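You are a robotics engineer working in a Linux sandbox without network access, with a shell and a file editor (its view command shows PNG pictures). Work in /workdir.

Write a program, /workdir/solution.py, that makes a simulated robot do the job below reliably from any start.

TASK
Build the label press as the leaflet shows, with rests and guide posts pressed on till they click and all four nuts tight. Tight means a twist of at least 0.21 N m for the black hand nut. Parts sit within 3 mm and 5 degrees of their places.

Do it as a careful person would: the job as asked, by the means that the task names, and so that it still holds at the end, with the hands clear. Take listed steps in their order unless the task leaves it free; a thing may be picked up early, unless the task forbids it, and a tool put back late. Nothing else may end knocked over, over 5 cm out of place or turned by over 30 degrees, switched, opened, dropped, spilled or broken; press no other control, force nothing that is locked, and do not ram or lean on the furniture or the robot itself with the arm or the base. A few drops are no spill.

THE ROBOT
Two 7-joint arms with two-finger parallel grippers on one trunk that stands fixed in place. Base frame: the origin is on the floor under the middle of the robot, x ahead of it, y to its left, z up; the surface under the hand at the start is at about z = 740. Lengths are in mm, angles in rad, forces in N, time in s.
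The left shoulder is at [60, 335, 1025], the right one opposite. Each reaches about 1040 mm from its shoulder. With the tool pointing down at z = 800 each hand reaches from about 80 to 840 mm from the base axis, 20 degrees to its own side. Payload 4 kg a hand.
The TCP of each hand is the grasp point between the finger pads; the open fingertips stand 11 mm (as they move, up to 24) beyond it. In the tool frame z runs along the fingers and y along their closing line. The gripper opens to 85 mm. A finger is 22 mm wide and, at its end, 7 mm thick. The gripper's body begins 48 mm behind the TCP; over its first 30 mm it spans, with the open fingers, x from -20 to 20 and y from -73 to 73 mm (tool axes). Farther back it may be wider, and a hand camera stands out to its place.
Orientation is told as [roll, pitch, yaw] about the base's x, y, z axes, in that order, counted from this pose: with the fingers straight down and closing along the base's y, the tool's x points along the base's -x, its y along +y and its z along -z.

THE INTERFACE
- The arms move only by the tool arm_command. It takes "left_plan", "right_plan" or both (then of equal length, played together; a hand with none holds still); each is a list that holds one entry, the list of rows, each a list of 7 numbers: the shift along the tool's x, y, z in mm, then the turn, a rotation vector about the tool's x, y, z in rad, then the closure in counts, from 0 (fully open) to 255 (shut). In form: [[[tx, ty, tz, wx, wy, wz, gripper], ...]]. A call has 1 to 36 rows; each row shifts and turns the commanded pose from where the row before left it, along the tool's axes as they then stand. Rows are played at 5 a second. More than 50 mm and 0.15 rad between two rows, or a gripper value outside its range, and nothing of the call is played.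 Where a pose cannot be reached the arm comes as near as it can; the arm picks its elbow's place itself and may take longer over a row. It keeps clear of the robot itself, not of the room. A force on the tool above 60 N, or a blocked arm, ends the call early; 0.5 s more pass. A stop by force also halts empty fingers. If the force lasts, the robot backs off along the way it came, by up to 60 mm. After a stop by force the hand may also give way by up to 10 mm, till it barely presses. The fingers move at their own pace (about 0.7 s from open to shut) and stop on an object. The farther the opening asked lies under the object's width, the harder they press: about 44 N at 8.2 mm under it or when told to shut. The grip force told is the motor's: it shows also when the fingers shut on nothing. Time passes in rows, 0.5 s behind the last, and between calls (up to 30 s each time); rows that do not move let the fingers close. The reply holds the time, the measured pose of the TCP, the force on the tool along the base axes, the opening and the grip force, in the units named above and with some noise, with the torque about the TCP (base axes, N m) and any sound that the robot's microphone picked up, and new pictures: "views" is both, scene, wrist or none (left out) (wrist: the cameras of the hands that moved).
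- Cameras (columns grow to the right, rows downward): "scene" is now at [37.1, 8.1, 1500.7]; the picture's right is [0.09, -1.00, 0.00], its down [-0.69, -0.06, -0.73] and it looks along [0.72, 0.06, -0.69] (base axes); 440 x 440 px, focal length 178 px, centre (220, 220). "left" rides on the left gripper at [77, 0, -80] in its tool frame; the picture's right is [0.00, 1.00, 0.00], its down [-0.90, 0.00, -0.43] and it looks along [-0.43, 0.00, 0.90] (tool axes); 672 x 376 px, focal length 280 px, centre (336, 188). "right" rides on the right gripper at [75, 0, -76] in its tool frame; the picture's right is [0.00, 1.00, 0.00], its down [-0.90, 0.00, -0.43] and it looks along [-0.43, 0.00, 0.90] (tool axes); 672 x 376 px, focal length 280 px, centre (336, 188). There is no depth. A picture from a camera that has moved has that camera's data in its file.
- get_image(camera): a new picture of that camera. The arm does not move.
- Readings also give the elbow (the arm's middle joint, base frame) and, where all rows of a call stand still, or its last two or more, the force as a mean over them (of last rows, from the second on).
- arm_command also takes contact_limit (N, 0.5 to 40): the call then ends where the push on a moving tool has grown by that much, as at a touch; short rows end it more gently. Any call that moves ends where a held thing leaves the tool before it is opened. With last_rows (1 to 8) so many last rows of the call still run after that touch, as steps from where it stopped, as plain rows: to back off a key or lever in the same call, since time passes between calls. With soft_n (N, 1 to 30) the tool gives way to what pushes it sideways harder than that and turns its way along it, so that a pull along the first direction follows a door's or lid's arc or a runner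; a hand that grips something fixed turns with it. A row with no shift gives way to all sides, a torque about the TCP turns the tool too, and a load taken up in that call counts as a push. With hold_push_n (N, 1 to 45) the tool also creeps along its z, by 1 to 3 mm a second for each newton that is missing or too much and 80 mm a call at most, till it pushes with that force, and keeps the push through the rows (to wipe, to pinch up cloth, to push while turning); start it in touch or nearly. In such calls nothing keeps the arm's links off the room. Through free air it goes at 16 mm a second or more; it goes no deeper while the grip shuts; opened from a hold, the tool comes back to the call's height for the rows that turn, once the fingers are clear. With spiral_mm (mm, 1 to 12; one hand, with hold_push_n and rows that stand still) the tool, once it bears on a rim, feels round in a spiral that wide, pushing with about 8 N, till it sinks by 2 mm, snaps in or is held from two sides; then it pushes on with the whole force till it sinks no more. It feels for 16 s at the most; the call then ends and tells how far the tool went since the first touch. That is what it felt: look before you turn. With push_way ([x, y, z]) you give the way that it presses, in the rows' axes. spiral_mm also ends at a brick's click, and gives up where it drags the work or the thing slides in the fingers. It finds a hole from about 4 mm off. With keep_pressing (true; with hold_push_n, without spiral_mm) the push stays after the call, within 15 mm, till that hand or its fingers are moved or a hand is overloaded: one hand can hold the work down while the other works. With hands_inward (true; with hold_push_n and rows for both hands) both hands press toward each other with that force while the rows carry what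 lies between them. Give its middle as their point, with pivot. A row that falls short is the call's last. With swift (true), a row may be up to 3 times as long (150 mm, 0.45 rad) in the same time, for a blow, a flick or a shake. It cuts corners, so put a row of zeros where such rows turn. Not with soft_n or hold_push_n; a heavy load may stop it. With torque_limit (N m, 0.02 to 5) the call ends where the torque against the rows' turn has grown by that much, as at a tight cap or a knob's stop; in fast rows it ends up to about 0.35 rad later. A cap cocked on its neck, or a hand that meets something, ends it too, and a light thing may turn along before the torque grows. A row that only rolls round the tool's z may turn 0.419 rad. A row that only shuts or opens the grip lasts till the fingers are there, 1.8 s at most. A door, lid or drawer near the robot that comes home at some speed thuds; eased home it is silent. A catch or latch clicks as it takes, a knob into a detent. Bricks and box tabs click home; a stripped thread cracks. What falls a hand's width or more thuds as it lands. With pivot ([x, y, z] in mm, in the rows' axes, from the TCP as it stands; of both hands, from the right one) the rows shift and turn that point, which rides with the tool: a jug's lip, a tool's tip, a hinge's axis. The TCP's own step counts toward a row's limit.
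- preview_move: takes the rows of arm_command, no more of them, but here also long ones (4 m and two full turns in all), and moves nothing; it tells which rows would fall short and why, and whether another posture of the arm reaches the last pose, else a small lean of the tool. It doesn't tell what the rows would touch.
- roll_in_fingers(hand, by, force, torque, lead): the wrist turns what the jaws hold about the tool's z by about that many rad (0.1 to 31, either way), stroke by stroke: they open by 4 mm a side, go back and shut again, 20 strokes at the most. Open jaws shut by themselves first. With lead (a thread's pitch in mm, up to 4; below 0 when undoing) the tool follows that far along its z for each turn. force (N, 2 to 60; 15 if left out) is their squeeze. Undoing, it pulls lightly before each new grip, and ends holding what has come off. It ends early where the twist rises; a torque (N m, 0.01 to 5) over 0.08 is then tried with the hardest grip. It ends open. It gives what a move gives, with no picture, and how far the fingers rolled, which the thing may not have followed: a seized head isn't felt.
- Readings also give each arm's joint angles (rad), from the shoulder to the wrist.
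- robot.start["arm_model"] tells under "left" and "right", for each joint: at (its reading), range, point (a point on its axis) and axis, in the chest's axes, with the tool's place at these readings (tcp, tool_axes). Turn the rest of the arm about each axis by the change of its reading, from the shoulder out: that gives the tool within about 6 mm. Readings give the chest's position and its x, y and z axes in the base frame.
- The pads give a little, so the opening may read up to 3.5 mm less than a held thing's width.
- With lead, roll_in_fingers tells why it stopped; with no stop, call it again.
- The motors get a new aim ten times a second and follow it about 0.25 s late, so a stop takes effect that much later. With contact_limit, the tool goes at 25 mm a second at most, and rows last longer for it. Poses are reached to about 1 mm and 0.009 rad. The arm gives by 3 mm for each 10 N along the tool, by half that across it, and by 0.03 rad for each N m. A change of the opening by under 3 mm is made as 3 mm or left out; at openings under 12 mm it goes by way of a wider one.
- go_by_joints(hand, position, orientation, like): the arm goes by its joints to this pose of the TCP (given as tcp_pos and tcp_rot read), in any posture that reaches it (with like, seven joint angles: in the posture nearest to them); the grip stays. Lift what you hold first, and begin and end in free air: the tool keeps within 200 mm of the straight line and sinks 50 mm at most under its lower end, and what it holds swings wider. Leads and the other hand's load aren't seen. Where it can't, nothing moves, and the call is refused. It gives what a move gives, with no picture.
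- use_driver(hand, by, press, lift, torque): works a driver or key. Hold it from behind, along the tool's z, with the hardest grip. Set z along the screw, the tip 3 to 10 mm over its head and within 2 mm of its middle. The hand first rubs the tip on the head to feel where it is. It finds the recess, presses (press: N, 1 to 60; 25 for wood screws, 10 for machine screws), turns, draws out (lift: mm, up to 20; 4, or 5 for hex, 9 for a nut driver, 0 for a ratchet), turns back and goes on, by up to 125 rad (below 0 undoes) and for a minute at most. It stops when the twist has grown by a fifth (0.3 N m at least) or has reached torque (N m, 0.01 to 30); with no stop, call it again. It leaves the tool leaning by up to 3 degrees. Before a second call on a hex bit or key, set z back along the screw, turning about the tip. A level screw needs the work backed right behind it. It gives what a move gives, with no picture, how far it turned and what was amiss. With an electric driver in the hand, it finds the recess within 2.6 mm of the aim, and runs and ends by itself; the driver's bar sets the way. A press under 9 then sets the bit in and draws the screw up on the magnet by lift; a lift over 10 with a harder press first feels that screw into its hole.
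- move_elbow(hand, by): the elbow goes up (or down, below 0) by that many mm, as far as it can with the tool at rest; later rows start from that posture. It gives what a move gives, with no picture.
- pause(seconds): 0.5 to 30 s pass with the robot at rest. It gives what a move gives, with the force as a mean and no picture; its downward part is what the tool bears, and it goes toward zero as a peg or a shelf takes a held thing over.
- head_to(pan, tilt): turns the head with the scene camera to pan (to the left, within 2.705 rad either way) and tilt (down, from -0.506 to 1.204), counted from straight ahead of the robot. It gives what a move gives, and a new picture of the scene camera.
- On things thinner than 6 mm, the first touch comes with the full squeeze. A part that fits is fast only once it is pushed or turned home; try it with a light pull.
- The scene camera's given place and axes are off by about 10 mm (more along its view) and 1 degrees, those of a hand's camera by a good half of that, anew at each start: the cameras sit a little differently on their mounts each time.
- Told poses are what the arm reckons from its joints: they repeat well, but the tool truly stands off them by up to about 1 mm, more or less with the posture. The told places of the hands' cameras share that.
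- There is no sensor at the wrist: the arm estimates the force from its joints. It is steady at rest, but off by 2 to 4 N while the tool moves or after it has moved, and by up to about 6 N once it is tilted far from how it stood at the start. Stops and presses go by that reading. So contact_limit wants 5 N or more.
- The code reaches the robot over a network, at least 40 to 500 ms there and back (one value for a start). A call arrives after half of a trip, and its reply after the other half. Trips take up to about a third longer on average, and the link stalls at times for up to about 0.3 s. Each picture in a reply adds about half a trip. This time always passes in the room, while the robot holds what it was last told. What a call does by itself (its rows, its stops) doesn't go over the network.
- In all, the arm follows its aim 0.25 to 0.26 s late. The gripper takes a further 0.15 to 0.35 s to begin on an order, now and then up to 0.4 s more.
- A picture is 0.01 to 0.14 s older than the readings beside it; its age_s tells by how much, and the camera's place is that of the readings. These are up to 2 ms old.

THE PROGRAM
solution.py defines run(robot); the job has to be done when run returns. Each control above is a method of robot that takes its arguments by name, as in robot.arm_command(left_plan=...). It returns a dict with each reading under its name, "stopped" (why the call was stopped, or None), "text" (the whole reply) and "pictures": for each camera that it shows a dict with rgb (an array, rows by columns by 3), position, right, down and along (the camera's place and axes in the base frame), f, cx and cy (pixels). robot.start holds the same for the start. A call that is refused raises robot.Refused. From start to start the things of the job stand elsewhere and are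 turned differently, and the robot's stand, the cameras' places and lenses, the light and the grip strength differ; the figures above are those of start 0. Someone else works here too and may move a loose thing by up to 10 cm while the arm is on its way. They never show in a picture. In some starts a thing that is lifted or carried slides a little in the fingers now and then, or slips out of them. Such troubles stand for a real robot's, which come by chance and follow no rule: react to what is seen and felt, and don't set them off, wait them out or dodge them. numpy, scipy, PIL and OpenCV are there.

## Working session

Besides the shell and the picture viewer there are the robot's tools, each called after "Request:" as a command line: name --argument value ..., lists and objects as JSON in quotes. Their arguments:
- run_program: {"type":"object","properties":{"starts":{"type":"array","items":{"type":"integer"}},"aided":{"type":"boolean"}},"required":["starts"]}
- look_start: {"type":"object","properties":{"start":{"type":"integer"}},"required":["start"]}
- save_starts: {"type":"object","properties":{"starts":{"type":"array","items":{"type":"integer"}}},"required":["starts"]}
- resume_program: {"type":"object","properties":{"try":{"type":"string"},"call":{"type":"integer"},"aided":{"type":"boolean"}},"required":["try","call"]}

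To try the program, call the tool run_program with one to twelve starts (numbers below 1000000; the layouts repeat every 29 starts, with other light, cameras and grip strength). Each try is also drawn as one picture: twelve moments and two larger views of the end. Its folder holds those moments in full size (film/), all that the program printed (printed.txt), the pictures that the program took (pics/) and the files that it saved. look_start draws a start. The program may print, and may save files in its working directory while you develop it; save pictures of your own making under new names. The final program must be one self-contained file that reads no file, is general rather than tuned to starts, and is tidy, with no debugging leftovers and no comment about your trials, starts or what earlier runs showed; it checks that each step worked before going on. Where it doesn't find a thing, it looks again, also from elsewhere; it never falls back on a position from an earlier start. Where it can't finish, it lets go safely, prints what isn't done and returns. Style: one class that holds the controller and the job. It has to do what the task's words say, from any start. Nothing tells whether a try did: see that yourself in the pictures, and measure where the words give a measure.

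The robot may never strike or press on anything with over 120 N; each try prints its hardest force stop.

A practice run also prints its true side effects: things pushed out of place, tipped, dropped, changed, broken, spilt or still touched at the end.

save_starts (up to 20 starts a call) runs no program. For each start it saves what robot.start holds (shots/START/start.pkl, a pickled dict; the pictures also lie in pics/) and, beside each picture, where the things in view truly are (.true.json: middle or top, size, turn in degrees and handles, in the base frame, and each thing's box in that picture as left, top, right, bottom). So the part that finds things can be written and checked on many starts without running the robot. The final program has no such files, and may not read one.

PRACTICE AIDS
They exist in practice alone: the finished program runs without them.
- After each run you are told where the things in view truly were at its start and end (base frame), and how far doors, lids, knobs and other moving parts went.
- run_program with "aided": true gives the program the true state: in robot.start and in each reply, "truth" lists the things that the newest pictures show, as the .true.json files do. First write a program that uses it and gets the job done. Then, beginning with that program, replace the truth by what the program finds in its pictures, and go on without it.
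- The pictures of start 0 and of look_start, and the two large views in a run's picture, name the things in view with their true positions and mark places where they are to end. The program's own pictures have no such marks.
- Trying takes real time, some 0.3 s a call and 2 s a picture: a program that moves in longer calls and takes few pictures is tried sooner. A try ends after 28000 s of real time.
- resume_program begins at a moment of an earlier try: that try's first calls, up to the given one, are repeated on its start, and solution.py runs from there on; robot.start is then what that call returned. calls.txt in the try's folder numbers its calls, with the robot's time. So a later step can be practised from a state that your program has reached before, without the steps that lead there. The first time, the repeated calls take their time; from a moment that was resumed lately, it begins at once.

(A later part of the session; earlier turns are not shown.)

View /workdir/v/a.png

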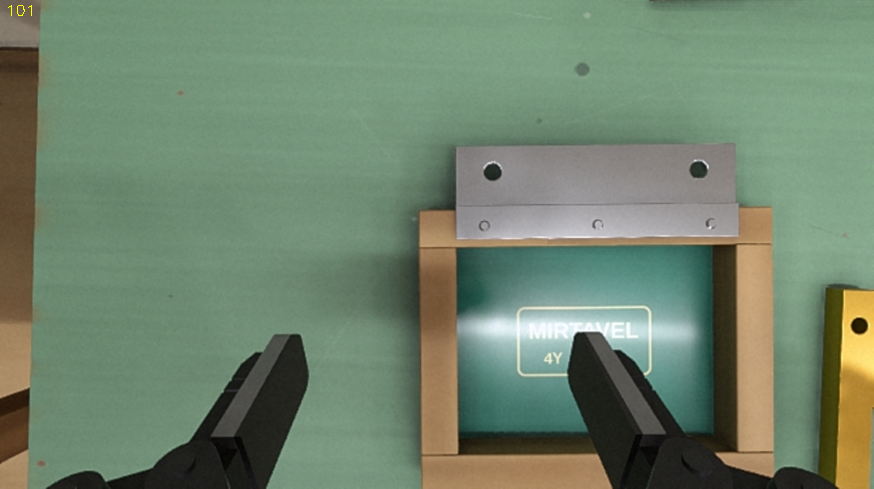

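```bash
cd /workdir && ls && wc -l src/* && cat build.sh && cat src/a_geom.py src/b_shapes.py src/c_parts.py
```

```text
body.txt
build.sh
cal0L.npy
dev.py
devwrap.py
e1.py
e2.py
e3.py
fix0.pkl
fix7.pkl
geo.py
lg.sh
lib0.py
lib1.py
m1.py
m10.py
m11.py
m12.py
m13.py
m14.py
m2.py
m3.py
m4.py
m5.py
m6.py
m7.py
m8.py
m9.pkl
m9.py
mk.sh
mkres.py
mont.py
pics
runs
shots
solution.py
src
start0
t1.py
t_res.py
tab.py
v
   61 src/a_geom.py
  127 src/b_shapes.py
   92 src/c_parts.py
  160 src/d_fit.py
  150 src/e_find.py
   92 src/f_arm.py
  114 src/g_ctl.py
   90 src/h_1_look.py
  166 src/h_2_hands.py
  137 src/h_3_job.py
 1189 total
#!/bin/bash
cd /workdir; cat src/a_geom.py src/b_shapes.py src/c_parts.py src/d_fit.py src/e_find.py src/f_arm.py src/g_ctl.py $(ls src/h_*.py 2>/dev/null) "$@" > solution.py; python3 -c "import ast;ast.parse(open('/workdir/solution.py').read())"
from types import SimpleNamespace

import cv2
import numpy as np
from scipy.spatial.transform import Rotation

rad = np.radians


# ---------------------------------------------------------------- poses (4 x 4, mm)

def pose(position=(0, 0, 0), turn=(0, 0, 0)):
    """A pose from a position and a rotation vector or matrix."""
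    result = np.eye(4)
    turn = np.asarray(turn, float)
    result[:3, :3] = turn if turn.ndim == 2 else cv2.Rodrigues(turn)[0]
    result[:3, 3] = position
    return result


def flat(x, y, z, yaw=0.0):
    return pose((x, y, z), (0, 0, yaw))


def inverse(frame):
    return pose(-frame[:3, :3].T @ frame[:3, 3], frame[:3, :3].T)


def carry(frame, points):
    return np.asarray(points, float) @ frame[:3, :3].T + frame[:3, 3]


def shifted(frame, by):
    return pose(frame[:3, 3] + by, frame[:3, :3])


def turn_of(frame):
    return Rotation.from_matrix(frame[:3, :3]).as_rotvec()


def yaw_of(frame):
    return np.arctan2(frame[1, 0] - frame[0, 1], frame[0, 0] + frame[1, 1])


def tilt_of(frame):
    return np.arccos(np.clip(frame[2, 2], -1, 1))


def wrap(angle, period=2 * np.pi):
    return (angle + period / 2) % period - period / 2


def norm(vector):
    return np.linalg.norm(vector, axis=-1)


def tool_pose(position, heading, lean):
    """The fingers lean from straight down toward the heading; the camera is on top."""
    return flat(*position, heading) @ pose(turn=(0, -lean, 0)) @ pose(turn=(np.pi, 0, 0))


# ---------------------------------------------------------------- shapes
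# An edge sample is a row [x, y, z, tangent (3), painted, weight, wall], where wall is how far
# along z its twin edge lies. Boxes are (x0, x1, y0, y1, z0, z1), rods (x, y, radius, z0, z1).

def line(a, b, weight=1.0, painted=False, wall=0.0, step=3.0):
    a, b = np.array(a, float), np.array(b, float)
    count = max(2, int(norm(b - a) / step + 0.37))
    points = a + np.outer((np.arange(count) + 0.5) / count, b - a)
    return np.c_[points, np.tile([*(b - a) / norm(b - a), painted, weight, wall], (count, 1))]


def circle(x, y, z, radius, weight=1.0, painted=False, wall=0.0, count=24):
    angle = np.arange(count) * 2 * np.pi / count
    c, s, one = np.cos(angle), np.sin(angle), np.ones(count)
    return np.c_[x + radius * c, y + radius * s, z * one, -s, c, 0 * one,
                 painted * one, weight * one, wall * one]


def rectangle(x0, x1, y0, y1, z, **style):
    corners = [(x0, y0, z), (x1, y0, z), (x1, y1, z), (x0, y1, z)]
    return np.vstack([line(corners[i - 1], corners[i], **style) for i in range(4)])


def uprights(x0, x1, y0, y1, z0, z1, **style):
    return np.vstack([line((x, y, z0), (x, y, z1), **style) for x in (x0, x1) for y in (y0, y1)])


def shape(edges=(), boxes=(), rods=(), outlined=(), **facts):
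    """Edges to look for, solids that hide things, and rods whose outline shows."""
    return SimpleNamespace(edges=np.vstack([np.zeros((0, 9)), *edges]),
                           boxes=np.array(boxes, float).reshape(-1, 6),
                           rods=np.array(rods, float).reshape(-1, 5),
                           outlined=outlined, **facts)


def merged(members):
    """One shape from (shape, shift) members."""
    def moved(rods, by):
        return np.reshape(rods, (-1, 5)) + (by[0], by[1], 0, by[2], by[2])

    return shape([form.edges + (*by, 0, 0, 0, 0, 0, 0) for form, by in members],
                 np.vstack([form.boxes + np.repeat(by, 2) for form, by in members]),
                 np.vstack([moved(form.rods, by) for form, by in members]),
                 np.vstack([moved(form.outlined, by) for form, by in members]))


def edges_from(form, eye):
    """The edge samples of a shape, with the outlines of its rods as seen from eye."""
    found = [form.edges]
    for x, y, radius, z0, z1 in form.outlined:
        away = max(np.hypot(eye[0] - x, eye[1] - y), radius + 1e-3)
        for side in (-1, 1):
            angle = np.arctan2(eye[1] - y, eye[0] - x) + side * np.arccos(radius / away)
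            at = (x + radius * np.cos(angle), y + radius * np.sin(angle))
            found.append(line((*at, z0), (*at, z1), step=2.0))
    return np.vstack(found)


def hidden(form, points, eye, slack=0.25):
    """Which points (in the shape's frame) the shape's solids hide from the eye."""
    way = eye - points
    way = np.where(np.abs(way) < 1e-6, 1e-6, way)[:, None]
    points = points[:, None]
    result = np.zeros(len(points), bool)
    if len(form.boxes):
        a = (form.boxes[:, ::2] + slack - points) / way
        b = (form.boxes[:, 1::2] - slack - points) / way
        enter, leave = np.minimum(a, b).max(2), np.maximum(a, b).min(2)
        result |= (np.maximum(enter, 0) < np.minimum(leave, 1)).any(1)
    if len(form.rods):
        offset = points[..., :2] - form.rods[:, :2]
        a = (way[..., :2] ** 2).sum(2)
        b = (offset * way[..., :2]).sum(2)
        root = np.sqrt(np.maximum(b * b - a * ((offset ** 2).sum(2)
                                               - (form.rods[:, 2] - slack) ** 2), 0))
        low = (form.rods[:, 3] + slack - points[..., 2]) / way[..., 2]
        high = (form.rods[:, 4] - slack - points[..., 2]) / way[..., 2]
        enter = np.maximum((-b - root) / a, np.minimum(low, high))
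        leave = np.minimum((-b + root) / a, np.maximum(low, high))
        result |= (np.maximum(enter, 0) < np.minimum(leave, 1)).any(1)
    return result


def fingertip(opening):
    """How far the fingertips stand beyond the TCP."""
    return 11.0 + np.sqrt(57.15 ** 2 - (opening / 2 - 4.9) ** 2) - 43.05


def gripper_shape(opening):
    tip, half = fingertip(opening), opening / 2
    boxes = [(-36, 36, -40, 40, -140, -80)]
    for x, inner, outer, z0, z1 in ((11, half, half + 7, tip - 38, tip),
                                    (8, half + 7, half + 12, tip - 44, tip - 18),
                                    (10, half + 1, half + 18, tip - 52, tip - 36),
                                    (14, half + 6, half + 29, tip - 62, tip - 49),
                                    (20, half, min(half + 40, 73), -80, tip - 60)):
        boxes += [(-x, x, inner, outer, z0, z1), (-x, x, -outer, -inner, z0, z1)]
    return shape(boxes=boxes)


def surface_of(form, step=3.0):
    """Points all over a shape's solids."""
    if not hasattr(form, "surface"):
        points = []
        for box in form.boxes:
            ticks = [np.linspace(a, b, int((b - a) / step) + 2) for a, b in box.reshape(3, 2)]
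            grid = np.stack(np.meshgrid(*ticks), -1).reshape(-1, 3)
            points.append(grid[((grid == box[::2]) | (grid == box[1::2])).any(1)])
        for x, y, radius, z0, z1 in form.rods:
            rings = [(z, radius) for z in np.linspace(z0, z1, int((z1 - z0) / step) + 2)]
            rings += [(z, r) for z in (z0, z1) for r in np.arange(1, radius, step)]
            points += [circle(x, y, z, r, count=int(2 * r) + 4)[:, :3] for z, r in rings]
        form.surface = np.vstack(points)
    return form.surface


def distance_to(form, frame, points):
    """The least distance from the points to a shape's solids; below zero inside them."""
    points = carry(inverse(frame), points)[:, None]
    boxes, rods = form.boxes, form.rods
    beyond_box = np.maximum(boxes[:, ::2] - points, points - boxes[:, 1::2])
    beyond_rod = np.dstack([norm(points[..., :2] - rods[:, :2]) - rods[:, 2],
                            np.maximum(rods[:, 3] - points[..., 2], points[..., 2] - rods[:, 4])])
    return min((norm(np.maximum(beyond, 0)) + np.minimum(beyond.max(2), 0)).min(initial=1e3)
               for beyond in (beyond_box, beyond_rod))


# ---------------------------------------------------------------- the press and its parts
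# Each part's frame: x toward the back of the press, y to the left, z up from its underside.
# The board's frame lies in its top face. A grip is (x, y, z of the fingers' lowest corner,
# heading, width); "period" is the turn about z after which a part is the same again.

TABLE = 740.0
BOARD_TOP = TABLE + 25.5
TABLE_AREA = (510.0, 1000.0, -645.0, 645.0)
QUARTER = np.pi / 2
ROUND = rad(15)


def board_shape():
    edges = [rectangle(-119.6, 119.6, -134.6, 134.6, 0, wall=-25.5, step=6),
             rectangle(-119.6, 119.6, -134.6, 134.6, -25.5, weight=0.5, wall=25.5, step=6),
             rectangle(-60.5, 0.5, -52.5, 52.5, 0, painted=True),
             rectangle(53, 63, -80, 80, 14, weight=0.5)]
    rods = []
    for side in (-1, 1):
        edges += [circle(-95, side * 60, 0, 11.3, painted=True),
                  circle(-70, side * 105.5, 0, 11.3, painted=True)]
        for x, y, radius, height in ((-30, 35, 4, 6.5), (-95, 60, 4, 6.5), (-70, 105.5, 5, 14),
                                     (64, 112, 4, 31.5), (106, 112, 4, 45.5)):
            rods.append((x, side * y, radius, 0, height))
            edges.append(circle(x, side * y, height, radius - 0.5, weight=0.3, count=12))
    boxes = [(-120, 120, -135, 135, TABLE - BOARD_TOP, 0), (53, 63, -80, 80, 0, 14)]
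    return shape(edges, boxes, rods, name="press board", colour="brown", count=1,
                 face=0.0, period=2 * np.pi)


def slab_shape(x, y, height, holes, groove=None, **facts):
    """A block with two through holes; groove is the level of the face that has one."""
    edges = [uprights(-x, x, -y, y, 0, height, weight=0.4)]
    for z in (0, height):
        spans = ((-x, -5.2), (5.2, x)) if z == groove else ((-x, x),)
        edges += [rectangle(*span, -y, y, z, wall=height - 2 * z, step=2.5) for span in spans]
        edges += [circle(*hole, z, 4.5, wall=height - 2 * z) for hole in holes]
    return shape(edges, [(-x, x, -y, y, 0, height)], face=height, period=np.pi, **facts)


def round_shape(radius, height, circles=(), **facts):
    edges = [circle(0, 0, z, radius, wall=height - 2 * z, count=32) for z in (0, height)]
    edges += [circle(0, 0, z, r, count=32) for z, r in circles]
    rods = [(0, 0, radius, 0, height)]
    return shape(edges, rods=rods + [(0, 0, r, height, z) for z, r in circles if z > height],
                 outlined=rods, face=height, period=ROUND, **facts)


def bar_shape():
    edges = [rectangle(-21, 21, -100, 100, 10)]
    boxes, rods = [(-21, 21, -100, 100, 0, 10), (8, 16, -124, 124, 1, 9)], []
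    for side in (-1, 1):
        edges += [circle(-5, side * 55, 36, 3.4, count=16)]
        edges += [line((x, side * 103, 5), (x, side * 122, 5), weight=0.5) for x in (8, 16)]
        rods.append((-5, side * 55, 4, 10, 36))
    grips = [(-5, side * 55, 12.5, heading, 8) for side in (-1, 1) for heading in (0, np.pi)]
    return shape(edges, boxes, rods, name="hinge bar", colour="steel", count=1, face=10.0,
                 period=2 * np.pi, grips=grips)


def screen_shape():
    edges = [rectangle(-75.7, 75.7, -95, 95, 17, step=5), rectangle(-56, 56, -75, 75, 17, step=5),
             rectangle(60.3, 109.9, -74.7, 74.7, 17.8, step=5)]
    edges += [circle(95.9, side * 55, 17.8, 4.5) for side in (-1, 1)]
    wood = [(-75.7, -56, -95, 95, 0, 17), (56, 75.7, -95, 95, 0, 17),
            (-75.7, 75.7, 75, 95, 0, 17), (-75.7, 75.7, -95, -75, 0, 17)]
    grips = [(25, side * 85, 3.5, heading, 20) for side in (-1, 1) for heading in (0, np.pi)]
    return shape(edges, wood + [(60.3, 109.9, -75, 75, 15, 17.8), (-56, 56, -75, 75, -0.2, 0.4)], name="printing screen",
                 colour="wood", coloured=shape(boxes=wood), count=1, face=17.0,
                 period=2 * np.pi, grips=grips)


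BOARD = board_shape()
BAR = bar_shape()
SCREEN = screen_shape()
PLATEN = slab_shape(28, 50, 9, [(0, -35), (0, 35)], name="white platen", colour="white", count=1,
                    grips=[(0, 0, 1.8, QUARTER, 56)])
STRIP = slab_shape(9.5, 74.8, 9.3, [(0, -55), (0, 55)], name="brass strip", colour="yellow", count=1,
                   grips=[(0, 0, 1.8, QUARTER, 19)])
BLOCK = slab_shape(33, 11, 20, [(-21, 0), (21, 0)], groove=20, name="blue bearing block",
                   colour="blue", count=2, grips=[(-3, 0, 2.5, 0, 22), (0, 0, 2.5, QUARTER, 66)])
TOP = slab_shape(33, 11, 14, [(-21, 0), (21, 0)], groove=0, name="yellow bearing top",
                 colour="yellow", count=2, grips=[(19, 0, 2, 0, 22), (0, 0, 2, QUARTER, 66)])
REST = round_shape(9, 10.5, name="red rubber rest", colour="red", count=2,
                   grips=[(0, 0, 2, 0, 18)])
POST = round_shape(9.5, 25, [(30, 4.5)], name="white guide post", colour="white", count=2,
                   grips=[(0, 0, 4, 0, 19), (-7, 0, 4, 0, 19)])
NUT = round_shape(14.8, 15, [(15, 7.5), (15, 4.3)], name="black hand nut", colour="black", count=4,
                  grips=[(0, 0, 3, 0, 29.5)])
PARTS = (SCREEN, BAR, PLATEN, STRIP, BLOCK, TOP, NUT, POST, REST)
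```

```bash
cd /workdir && cat src/d_fit.py src/e_find.py
```

```text
# ---------------------------------------------------------------- fitting shapes to pictures
# A view has image, camera (pose: right, down, along), f, centre, tool and opening.

def project(view, points, camera=None):
    local = carry(inverse(view.camera if camera is None else camera), points)
    return view.centre + view.f * local[..., :2] / np.maximum(local[..., 2:], 1.0)


def on_level(view, pixels, z):
    """Where the rays through the pixels meet the level z."""
    pixels = (np.asarray(pixels, float) - view.centre) / view.f
    rays = np.concatenate([pixels, np.ones_like(pixels[..., :1])], -1) @ view.camera[:3, :3].T
    eye = view.camera[:3, 3]
    return eye + rays * (z - eye[2]) / np.minimum(rays[..., 2:], -1e-3)


def pick_up(image, pixels):
    """The image at (rows, columns, 2) sub-pixel places."""
    pixels = pixels.astype(np.float32)
    return cv2.remap(image, pixels[..., 0], pixels[..., 1], cv2.INTER_LINEAR,
                     borderMode=cv2.BORDER_REPLICATE)


def in_sight(view, points, others=(), border=4):
    """Which points are in the picture and behind neither the hand nor the others."""
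    pixels, eye = project(view, points), view.camera[:3, 3]
    seen = ((pixels > border) & (pixels < np.array(view.image.shape[1::-1]) - border - 1)).all(1)
    for form, frame in [(gripper_shape(view.opening), view.tool), *others]:
        back = inverse(frame)
        seen[seen] = ~hidden(form, carry(back, points[seen]), carry(back, eye), slack=-1.2)
    return seen


def visible_edges(view, form, frame, others=()):
    """The samples that should show, their pixels, and the picture's normals there.
    Of twin edges that run together in the picture only the nearer one counts."""
    eye = carry(inverse(frame), view.camera[:3, 3])
    edges = edges_from(form, eye)
    edges = edges[~hidden(form, edges[:, :3], eye)]
    edges = edges[in_sight(view, carry(frame, edges[:, :3]), others)]
    pixels, along, twin = (project(view, carry(frame, edges[:, :3] + step))
                           for step in (0, 0.1 * edges[:, 3:6], edges[:, 8:] * (0, 0, 1)))
    normals = (along - pixels)[:, ::-1] * (1, -1) / np.maximum(norm(along - pixels), 1e-9)[:, None]
    apart = abs(((twin - pixels) * normals).sum(1))
    edges[(apart > 1) & (apart < 4), 7] *= 0.3
    clear = (edges[:, 8] * (eye[2] - edges[:, 2]) <= 0) | (apart > 4)
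    return edges[clear], pixels[clear], normals[clear]


def edge_strength(view, edges, pixels, normals, reach):
    """How much the picture looks like each edge, at half-pixel offsets along its normal."""
    count = int(2 * reach)
    offsets = np.arange(-count - 5, count + 6) / 2
    places = pixels[:, None] + offsets[:, None] * normals[:, None]
    beside = normals[:, None, ::-1] * (1, -1)
    profile = sum(pick_up(view.image, places + k * beside) for k in (-1, 0, 1)) / 3
    step = norm(profile[:, 6:-4] - profile[:, 4:-6] + profile[:, 7:-3] - profile[:, 3:-7]) / 2
    red = profile[..., 0]
    ridge = (red[:, 4:-6] + red[:, 5:-5] + red[:, 6:-4]) / 3 - (red[:, :-10] + red[:, 10:]) / 2
    return offsets[5:-5], np.where(edges[:, 6:7] > 0, np.maximum(ridge, 0), step)


def match_edges(view, form, frame, others, reach):
    """For each sample that should show, the nearby place in the picture where it does."""
    edges, pixels, normals = visible_edges(view, form, frame, others)
    match = SimpleNamespace(points=edges[:, :3], normals=normals, targets=pixels,
                            expected=edges[:, 7], weights=edges[:, 7], offsets=np.zeros(0))
    if len(edges):
        offsets, strength = edge_strength(view, edges, pixels, normals, reach + 0.5)
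        before, here, after = strength[:, :-2], strength[:, 1:-1], strength[:, 2:]
        peaks = (here >= before) & (here > after) & (here > view.grain)
        worth = peaks * np.sqrt(here) * np.exp(-0.5 * (offsets[1:-1] / reach) ** 2)
        best = np.arange(len(edges)), worth.argmax(1)
        bend = np.minimum(before[best] - 2 * here[best] + after[best], -1e-6)
        match.offsets = offsets[1:-1][best[1]] + np.clip(
            0.25 * (before[best] - after[best]) / bend, -0.25, 0.25)
        match.targets = pixels + match.offsets[:, None] * normals
        match.weights = edges[:, 7] * peaks[best] * np.minimum(here[best] / (4 * view.grain), 1)
    return match


def misfit(view, match, frame, camera=None):
    return ((project(view, carry(frame, match.points), camera) - match.targets)
            * match.normals).sum(1)


def solve(residuals, weights, start, spread, scale):
    """Robust least squares; each unknown is expected within its spread of zero."""
    x, prior = np.array(start, float), 1 / np.square(spread)
    now = residuals(x)
    nudge = np.minimum(spread, 1.0) * 1e-3
    slope = np.stack([(residuals(x + step) - now) / step.sum() for step in np.diag(nudge)], 1)
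    change = np.zeros(len(x))
    for _ in range(5):
        trust = weights / (1 + ((now + slope @ change) / scale) ** 2) ** 2
        change = -np.linalg.solve(slope.T * trust @ slope + np.diag(prior),
                                  slope.T * trust @ now + prior * x)
    return x + change


def fit(view, form, frame, spread, others=(), reaches=(4, 3, 2, 1.5), about=None):
    """Moves a shape onto its edges in the view. It shifts and turns in the frame `about`
    (else its own) by about `spread`: three lengths, three angles.
    Gives the pose, the share of its edges that were found, and how many should show."""
    about = frame if about is None else about
    back, x = inverse(about) @ frame, np.zeros(6)

    def moved(x):
        return about @ pose(x[:3], x[3:]) @ back

    for reach in reaches:
        match = match_edges(view, form, moved(x), others, reach)
        x = solve(lambda x: misfit(view, match, moved(x)), match.weights, x,
                  np.maximum(spread, 1e-4), max(0.8, reach / 2))
    found = match.expected @ ((match.weights > 0) & (np.abs(misfit(view, match, moved(x))) < 1.0))
    return moved(x), found / max(match.expected.sum(), 1e-6), match.expected.sum()


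def search(view, form, frames, reach, others=()):
    """Coarse start for a fit: the best of the frames, each shifted level by up to reach mm."""
    if view.tensor is None:
        dx, dy = (cv2.Sobel(view.image, cv2.CV_32F, *way) / 4 for way in ((1, 0), (0, 1)))
        tensor = np.dstack([(dx * dx).sum(2), (dx * dy).sum(2), (dy * dy).sum(2)])
        tensor /= (tensor[..., :1] + tensor[..., 2:]) + (4 * view.grain) ** 2
        view.tensor = cv2.GaussianBlur(tensor, (0, 0), 1.0)
    best, best_score = frames[0], -np.inf
    for frame in frames:
        edges, pixels, normals = visible_edges(view, form, frame, others)
        if len(edges) < 6:
            continue
        few = slice(None, None, 1 + len(edges) // 150)
        points, weights, (nx, ny) = carry(frame, edges[few, :3]), edges[few, 7], normals[few].T
        step = 1.6 * norm(points.mean(0) - view.camera[:3, 3]) / view.f
        ticks = np.arange(-int(reach / step), int(reach / step) + 1) * step
        shifts = np.array([(x, y, 0) for x in ticks for y in ticks])
        xx, xy, yy = np.moveaxis(pick_up(view.tensor, project(view, points + shifts[:, None])), 2, 0)
        across = xx * nx * nx + 2 * xy * nx * ny + yy * ny * ny
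        scores = (1.5 * across - 0.5 * (xx + yy)) @ weights / (weights.sum() + 10)
        if scores.max() > best_score:
            best, best_score = shifted(frame, shifts[scores.argmax()]), scores.max()
    return best


def solve_mount(views, matches, board):
    """The camera's offset from its told pose, and the board's pose, that suit all views."""
    def unpack(x):
        return pose(x[:3], x[3:6]), board @ flat(*x[6:])

    def residuals(x):
        offset, frame = unpack(x)
        return np.concatenate([misfit(view, match, frame, view.told @ offset)
                               for view, match in zip(views, matches)])

    x, weights = np.zeros(10), np.concatenate([match.weights for match in matches])
    spread = np.array([5, 5, 10, 0.01, 0.01, 0.01, 30, 30, 2, 0.1]) / 4
    for scale in (100, 20, 5, 1.5, 1.5):
        x = solve(residuals, weights, x, spread, scale)
    return (*unpack(x), np.median(np.abs(residuals(x))))


# ---------------------------------------------------------------- finding parts by colour

def colour_masks(view):
    """One mask for each colour of part, with the light's cast and level taken from the table."""
    if view.masks is None:
        r, g, b = np.moveaxis(view.image + 1, 2, 0)
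        table = (r < 0.92 * g) & (r > 0.62 * g) & (b < 0.95 * g) & (b > 0.62 * g) & (g > 60)
        level = np.median(view.image[table], 0) if table.mean() > 0.01 else (120, 152, 117)
        r, g, b = 0.79 * r / level[0], g / level[1], 0.77 * b / level[2]
        grey = (np.abs(r / g - 1.02) < 0.13) & (np.abs(b / g - 0.98) < 0.16)
        yellow = (r > 0.95 * g) & (r < 1.7 * g) & (b < 0.62 * g) & (b < 0.5 * r) & (g > 0.25)
        masks = {
            "table": table,
            "brown": (r > 1.12 * g) & (r < 1.7 * g) & (b > 0.7 * g) & (g < 0.9) & (g > 0.15),
            "wood": (r > 1.1 * g) & (r < 1.6 * g) & (b < 0.8 * g) & (b > 0.35 * g) & (g > 0.45),
            "steel": grey & (g > 0.45),
            "white": grey & (g > 0.8),
            "yellow": yellow,
            "blue": (b > 1.25 * g) & (b > 1.6 * r),
            "red": (r > 1.9 * g) & (r > 0.45),
            "black": (grey & (g < 0.75)) | ((np.maximum(r, g) < 0.25) & (r < 1.2 * g)),
        }
        view.masks = {name: mask.astype(np.float32) for name, mask in masks.items()}
    return view.masks


def shadow(form, frame, points):
    """Which of the (n, 2) places lie under a shape that has this pose."""
    back = inverse(frame)
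    below = np.c_[points, np.full(len(points), frame[2, 3] - 200)]
    return hidden(form, carry(back, below), carry(back, frame[:3, 3] + (0, 0, 1e6)), slack=0)


def radius_of(form):
    return norm(form.edges[:, :2]).max()


def colour_peaks(view, form, stance, face, others):
    """Poses at which a shape's footprint covers its colour, seen on the level face.
    The stance is the shape's pose over the origin; it is tried in all turns about z."""
    size = norm(form.edges[:, :3]).max()
    cell = max(1.5, size / 30)
    x0, x1, y0, y1 = TABLE_AREA
    grid = np.stack(np.meshgrid(np.arange(x0 - 50, x1, cell), np.arange(y0, y1, cell), [face],
                                indexing="ij"), -1)[:, :, 0]
    pixels = project(view, grid)
    inside = ((pixels > 0) & (pixels < view.image.shape[1::-1])).all(2)
    if not inside.any():
        return []
    window = np.ix_(inside.any(1), inside.any(0))
    grid, pixels, inside = grid[window], pixels[window], inside[window]
    colour = pick_up(colour_masks(view)[form.colour], pixels) * (inside & (grid[..., 0] > x0))
    coloured = colour > 0
    colour[coloured] *= in_sight(view, grid[coloured], others)
    ticks = np.arange(-int(size / cell) - 3, int(size / cell) + 4) * cell
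    around = np.stack(np.meshgrid(ticks, ticks, indexing="ij"), -1).reshape(-1, 2)
    period = min(form.period, np.pi) if tilt_of(stance) % np.pi < 0.01 else 2 * np.pi
    body = getattr(form, "coloured", form)
    yaws = np.arange(0, period - 0.01, ROUND if size < 40 else rad(6))
    scores = []
    for yaw in yaws:
        core = shadow(body, flat(0, 0, 0, yaw) @ stance, around).astype(np.float32)
        core = core.reshape(len(ticks), -1)
        rim = cv2.dilate(core, np.ones((7, 7))) - core
        scores.append(cv2.filter2D(colour, -1, core / core.sum() - 0.6 * rim / rim.sum(),
                                   borderType=cv2.BORDER_CONSTANT))
    score, best = np.max(scores, 0), np.argmax(scores, 0)
    peaks = []
    while len(peaks) < form.count + 3 and score.max() > 0.3:
        at = np.unravel_index(score.argmax(), score.shape)
        peaks.append(flat(*grid[at][:2], 0, yaws[best[at]]) @ stance)
        score[norm(grid - grid[at]) < max(12, 0.3 * size)] = 0
    return peaks


def colour_share(view, form, frame, others=()):
    """How much of what should show of a shape has the shape's colour."""
    points = surface_of(getattr(form, "coloured", form))
    points = points[~hidden(form, points, carry(inverse(frame), view.camera[:3, 3]))]
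    points = carry(frame, points)
    points = points[in_sight(view, points, others)]
    if not len(points):
        return 0.0
    return pick_up(colour_masks(view)[form.colour], project(view, points)[None]).mean()


def refit(view, form, frame, reach, others=()):
    """A part that lies flat, looked for within reach mm of the frame."""
    about = pose(frame[:3, 3])
    upright_round = form.period == ROUND and tilt_of(frame) % np.pi < 0.1
    step = 0 if upright_round else 1.5 / radius_of(form)
    turns = np.arange(-3, 4) * step if step else [0]
    frame = search(view, form, [about @ flat(0, 0, 0, a) @ inverse(about) @ frame for a in turns],
                   reach, others)
    return fit(view, form, frame, (3, 3, 0.2, 0, 0, step), others, about=pose(frame[:3, 3]))


def shows_whole(view, form, frame, others=()):
    """Whether a part would lie within the picture, near enough and mostly uncovered."""
    points = carry(frame, form.edges[:, :3])
    pixels, eye = project(view, points), view.camera[:3, 3]
    return (((pixels > 2) & (pixels < np.array(view.image.shape[1::-1]) - 3)).all()
            and norm(frame[:2, 3] - eye[:2]) < eye[2] - frame[2, 3]
            and in_sight(view, points, others).mean() > 0.7)


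def overlap(a, b):
    """Whether two things, each a shape and its pose, take up the same room."""
    return any(distance_to(*one, carry(frame, 0.8 * surface_of(form) + (0, 0, 0.1 * form.face))) < -0.5
               for one, (form, frame) in ((a, b), (b, a)))


def confirm(view, form, frame, reach, others=()):
    """The share of a part's edges that show near the frame (0 if it isn't there), and its pose."""
    frame, share, _ = refit(view, form, frame, reach, others)
    there = (share > 0.78 and shows_whole(view, form, frame, others)
             and colour_share(view, form, frame, others) > 0.2)
    return share * there, frame


def detect(view, form, others=(), stance=None):
    """The poses of the parts of a kind that the view shows, best first."""
    if stance is None:
        stance = pose((0, 0, TABLE))
    turns = (0, np.pi) if form.period > np.pi else (0,)
    found = [confirm(view, form, peak @ flat(0, 0, 0, turn), 6 + 0.15 * radius_of(form), others)
             for peak in colour_peaks(view, form, stance, stance[2, 3] + form.face, others)
             for turn in turns]
    return [frame for share, frame in sorted(found, key=lambda item: -item[0]) if share]


def sight_board(view, guess, turns):
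    """The board near the guess, as a camera shows it whose pose is only roughly known."""
    frames = [shifted(guess, (0, 0, z)) @ flat(0, 0, 0, turn)
              for z in range(-20, 21, 5) for turn in turns]
    frame = search(view, BOARD, frames, 20)
    return fit(view, BOARD, frame, (5, 5, 5, 0.02, 0.02, 0.02), (), (5, 4, 3, 2, 1.5))


def detect_board(view):
    """The board's pose, or None."""
    for peak in colour_peaks(view, BOARD, pose((0, 0, BOARD_TOP)), BOARD_TOP, ())[:2]:
        for quarters in (0, 2, 1, 3):
            frame, share, count = sight_board(view, peak @ flat(0, 0, 0, quarters * QUARTER),
                                              np.arange(-4, 5) * 0.02)
            if share > 0.8 and count > 150:
                return flat(*frame[:2, 3], BOARD_TOP, yaw_of(frame))
    return None
```

```bash
cd /workdir && cat src/f_arm.py src/g_ctl.py src/h_1_look.py
```

```text
# ---------------------------------------------------------------- the arms' reach

SIDE = {"left": 1, "right": -1}
WRIST = 309.5
REACH = 718.0
LEAN = rad(25)
LEANS = (LEAN, rad(35), rad(12))
HOVER = 75.0


def heading_of(tool):
    return np.arctan2(tool[0, 1], -tool[1, 1])


def stretch(hand, tool):
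    """How far the wrist stands from the shoulder; infinite beyond the last joint's range."""
    arm = carry(tool, (0, 0, -WRIST)) - (60, 335 * SIDE[hand], 1025)
    twisted = abs(heading_of(tool) - np.arctan2(arm[1], arm[0])) > rad(150)
    return np.inf if twisted else norm(arm)


def within_reach(hand, tool, reach=REACH):
    """The tool pose, drawn level toward the shoulder as far as is needed."""
    arm = carry(tool, (0, 0, -WRIST)) - (60, 335 * SIDE[hand], 1025)
    share = np.sqrt(reach ** 2 - arm[2] ** 2) / norm(arm[:2])
    return shifted(tool, arm * (1, 1, 0) * min(0, share - 1))


def between(start, goal, share):
    """A tool pose on the way from start to goal; the heading never passes the back."""
    a, b = heading_of(start), heading_of(goal)
    first, last = flat(0, 0, 0, -a) @ start, flat(0, 0, 0, -b) @ goal
    turn = flat(0, 0, 0, a + share * (b - a)) @ first @ pose(turn=share * turn_of(inverse(first) @ last))
    return pose(start[:3, 3] + share * (goal[:3, 3] - start[:3, 3]), turn[:3, :3])


def way(start, goal, step):
    """Tool poses, one for each row, at most step mm apart; long ways begin and end slowly."""
    turn = sum(norm(turn_of(inverse(between(start, goal, s)) @ between(start, goal, s + 0.25)))
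               for s in (0, 0.25, 0.5, 0.75))
    count = max(1, int(np.ceil(max(norm(goal[:3, 3] - start[:3, 3]) / step, turn / 0.13))))
    sizes = np.ones(count) if step < 10 else np.array([0.4, *np.ones(count), 0.3])
    return [between(start, goal, share) for share in np.cumsum(sizes) / sizes.sum()]


def grip_pose(grip, lean):
    """The tool's pose in a part's frame."""
    x, y, z, heading, width = grip
    tool = tool_pose((0, 0, 0), heading, lean)
    behind = np.interp(lean, (0, rad(20)), (11, 4))
    corner = carry(flat(x, y, z, heading), (-behind, 0, 0))
    return shifted(tool, corner - carry(tool, (-11, 0, fingertip(width))))


def raised(frame, by):
    return shifted(frame, (0, 0, by))


def points_of(things, near, within):
    """The surface points of (shape, pose) things that lie within a level distance of a place."""
    points = np.vstack([np.zeros((0, 3))] + [carry(frame, surface_of(form)) for form, frame in things])
    return points[norm(points[:, :2] - near[:2]) < within]


def awkwardness(hand, tool, opening, obstacles):
    """The cost of a tool pose: infinite out of reach or too close to the obstacle points."""
    far = max(stretch(hand, tool), stretch(hand, raised(tool, 40)))
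    if far > REACH:
        return np.inf
    near = obstacles[np.square(obstacles - tool[:3, 3]).sum(1) < (55 + opening / 2) ** 2]
    room = distance_to(gripper_shape(opening), tool, near)
    outward = np.arctan2(tool[1, 3] - 335 * SIDE[hand], tool[0, 3] - 60)
    return (np.inf if room < 1 else 3 * max(0, 8 - room) + 0.2 * max(0, far - 690)
            + 4 * abs(heading_of(tool) - outward))


def best_turn(hand, form, frame, tool_in_part, opening, obstacles):
    """Of the turns that leave a part the same, the best for this hand: (cost, turn)."""
    return min((awkwardness(hand, frame @ flat(0, 0, 0, turn) @ tool_in_part, opening, obstacles), turn)
               for turn in np.arange(0, 2 * np.pi - 0.01, form.period))


def closure_for(opening):
    return float(np.clip(np.interp(opening, (0, 18.4, 35.2, 52.4, 68.3, 85),
                                   (255, 200, 150, 100, 50, 0)), 0, 255))


def camera_pose(picture):
    axes = np.array([picture["right"], picture["down"], picture["along"]]).T
    return pose(picture["position"], Rotation.from_matrix(axes).as_matrix())


class Part:
    def __init__(self, form, frame=None, place=None):
        self.form, self.frame, self.place = form, frame, place


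class Trouble(Exception):
    """Something did not work out."""


class PressBuilder:
    """Drives the two arms and builds the press."""

    def __init__(self, robot):
        self.robot = robot
        self.reading = robot.start
        self.aim = {hand: self.tool(hand) for hand in SIDE}
        self.closure = {hand: 0.0 for hand in SIDE}
        self.mount = {hand: inverse(self.tool(hand)) @ camera_pose(robot.start["pictures"][hand])
                      for hand in SIDE}
        self.offset = {hand: np.eye(4) for hand in SIDE}
        self.board = None
        self.loose = []
        self.fitted = []

    # ------------------------------------------------------------ moving

    def tool(self, hand):
        turn = Rotation.from_euler("xyz", self.reading[hand + "_tcp_rot"]).as_matrix()
        return pose(self.reading[hand + "_tcp_pos"], turn @ np.diag([-1.0, 1.0, -1.0]))

    def opening(self, hand):
        return self.reading[hand + "_opening"]

    def call(self, control, **arguments):
        """Works a control; gives why it stopped early, or None."""
        self.reading = getattr(self.robot, control)(**arguments)
        return self.reading["stopped"]

    def play(self, ways, **options):
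        """Takes each hand through its tool poses, one a row; gives why it stopped, or None."""
        count = max(len(poses) for poses in ways.values())
        for first in range(0, count, 36):
            plans = {}
            for hand, poses in ways.items():
                rows = []
                for index in range(first, min(first + 36, count)):
                    goal = poses[min(index, len(poses) - 1)]
                    step = inverse(self.aim[hand]) @ goal
                    rows.append([*map(float, step[:3, 3]), *map(float, turn_of(step)),
                                 self.closure[hand]])
                    self.aim[hand] = goal
                plans[hand + "_plan"] = [rows]
            stopped = self.call("arm_command", **plans, **options)
            for hand in ways:
                if stopped or norm((self.tool(hand) - self.aim[hand])[:3, 3]) > 15:
                    self.aim[hand] = self.tool(hand)
            if stopped:
                return stopped
        return None

    def move(self, hand, *goals, step=42.0, **options):
        poses = [self.aim[hand]]
        for goal in goals:
            if not np.allclose(goal, poses[-1]):
                poses += way(poses[-1], goal, step)
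        return self.play({hand: [within_reach(hand, tool) for tool in poses[1:] + poses[-1:]]}, **options)

    def travel(self, hand, goal, height=880.0):
        """Goes up to the height, across, and down to the goal."""
        ends = [raised(end, max(0, height - end[2, 3])) for end in (self.aim[hand], goal)]
        return self.move(hand, *ends, goal)

    def set_jaws(self, hand, opening):
        self.closure[hand] = closure_for(opening)
        self.play({hand: [self.aim[hand]]})

    def home(self, hand):
        return tool_pose((560, 400 * SIDE[hand], 950), 0, LEAN)

    def park(self, hand):
        if norm((self.aim[hand] - self.home(hand))[:3, 3]) > 30:
            self.travel(hand, self.home(hand))

    def make_way_for(self, hand):
        for other in SIDE:
            if other != hand:
                self.park(other)

    # ------------------------------------------------------------ looking

    def look(self, hand):
        picture = self.robot.get_image(camera=hand)["pictures"][hand]
        told = camera_pose(picture)
        return SimpleNamespace(
            image=cv2.GaussianBlur(picture["rgb"].astype(np.float32), (0, 0), 0.6),
            f=picture["f"], centre=np.array([picture["cx"], picture["cy"]]) - 0.5, grain=4.0,
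            told=told, camera=told @ self.offset[hand], tool=self.tool(hand),
            opening=self.opening(hand), tensor=None, masks=None)

    def viewpoint(self, hand, target, distance, heading=0.0, lean=LEAN):
        """A tool pose whose camera looks at the target, or from as near to there as it can."""
        tool = tool_pose((0, 0, 0), heading, lean)
        tool = shifted(tool, target - carry(tool @ self.mount[hand], (0, 0, distance)))
        return within_reach(hand, tool, REACH - 10)

    def get_ready(self):
        """Turns the hands so that their cameras ride on top and look straight down."""
        for hand, side in SIDE.items():
            goal = self.home(hand)
            angles = Rotation.from_matrix(goal[:3, :3] @ np.diag([-1.0, 1.0, -1.0])).as_euler("xyz")
            self.call("go_by_joints", hand=hand, position=goal[:3, 3].tolist(),
                      orientation=angles.tolist(), like=[0, 0.4, 0, 1.8, 0, 0.5, 0])
            self.aim[hand] = self.tool(hand)

    def look_at(self, hand, target, distance, heading=0.0, lean=LEAN):
        self.make_way_for(hand)
        self.closure[hand] = 0.0
        self.travel(hand, self.viewpoint(hand, target, distance, heading, lean), 850)
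        return self.look(hand)

    def things(self, but=None):
        """The board and all the known parts, each as (shape, pose)."""
        return ([(BOARD, self.board)]
                + [(part.form, self.board @ part.place) for part in self.fitted if part is not but]
                + [(part.form, part.frame) for part in self.loose if part is not but])

    def lying(self, form):
        return [part for part in self.loose if part.form is form]

    def missing(self, form):
        return form.count - sum(part.form is form for part in self.loose + self.fitted)

    def take_in(self, view):
        """Brings the list of loose parts up to date; gives those that the view confirms."""
        seen = []
        for part in list(self.loose):
            others = self.things(but=part)
            if shows_whole(view, part.form, part.frame, others):
                share, frame = confirm(view, part.form, part.frame, 7, others)
                if share:
                    part.frame = frame
                    seen.append(part)
                elif colour_share(view, part.form, part.frame, others) < 0.15:
                    self.loose.remove(part)
        for form in PARTS:
            for frame in detect(view, form, self.things()) if self.missing(form) else ():
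                if self.missing(form) and not any(overlap((form, frame), x) for x in self.things()):
                    seen.append(Part(form, frame))
                    self.loose.append(seen[-1])
        return seen

    def calibrate(self, hand):
        """Finds the board, and from several views of it how the camera truly sits on the hand."""
        side = SIDE[hand]
        for x, y in ((770, 0), (680, 0), (770, 150), (770, -150)):
            view = self.look_at(hand, (x, y, BOARD_TOP), 290, rad(-15) * side)
            board = detect_board(view)
            if board is not None:
                break
        else:
            raise Trouble("the board was not found")
        views, matches = [], []
        for ahead, distance, heading, lean in (
                (0, 0, 0, 0), (-30, 200, -70, 25), (0, 220, 20, 45), (-40, 190, -30, 8), (0, 190, -20, 30)):
            if distance:
                view = self.look_at(hand, board[:3, 3] + (ahead, 0, 0), distance,
                                    rad(heading) * side, rad(lean))
            frame, share, _ = sight_board(view, board, (-0.02, 0, 0.02))
            if share > 0.8:
                views.append(view)
                matches.append(match_edges(view, BOARD, frame, (), 1.5))
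                level = flat(*board[:2, 3], BOARD_TOP, yaw_of(board))
                self.offset[hand], board, _ = solve_mount(views, matches, level)
        if len(views) < 3:
            raise Trouble(f"the {hand} camera could not be calibrated")
        self.board = flat(*board[:2, 3], BOARD_TOP, yaw_of(board))

    def survey(self):
        for hand, side in SIDE.items():
            self.calibrate(hand)
            for x, y in ((600, 60), (620, 360), (810, 330)):
                self.take_in(self.look_at(hand, (x, y * side, TABLE), 290, rad(-20) * side * (y < 100)))

    def search_for(self, form):
        """Looks all over the table till no part of this kind is missing."""
        for hand, side in SIDE.items():
            for x, y in ((620, 180), (620, 400), (800, 450), (830, 220), (830, 0), (600, 0), (620, 560)):
                if self.missing(form):
                    self.take_in(self.look_at(hand, (x, y * side, TABLE), 300))

    def see_board(self, view, others=()):
        """The board's pose as this view shows it, with all that is fitted to it."""
        press = merged([(BOARD, np.zeros(3))] + [(part.form, part.place[:3, 3]) for part in self.fitted])
        spread = (3, 3, 1, 0.004, 0.004, 0.02)
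        frame, share, count = fit(view, press, self.board, spread, others, (6, 4, 3, 2, 1.5))
        if share < 0.6:
            turned = [self.board @ flat(0, 0, 0, turn) for turn in np.arange(-4, 5) * 0.012]
            frame, share, count = fit(view, press, search(view, press, turned, 12, others), spread, others)
        self.note("  board share", share, count)
        if share < 0.5 or count < 40:
            raise Trouble("the board is not where it was")
        self.board = flat(*frame[:2, 3], BOARD_TOP, yaw_of(frame))
        return frame
```

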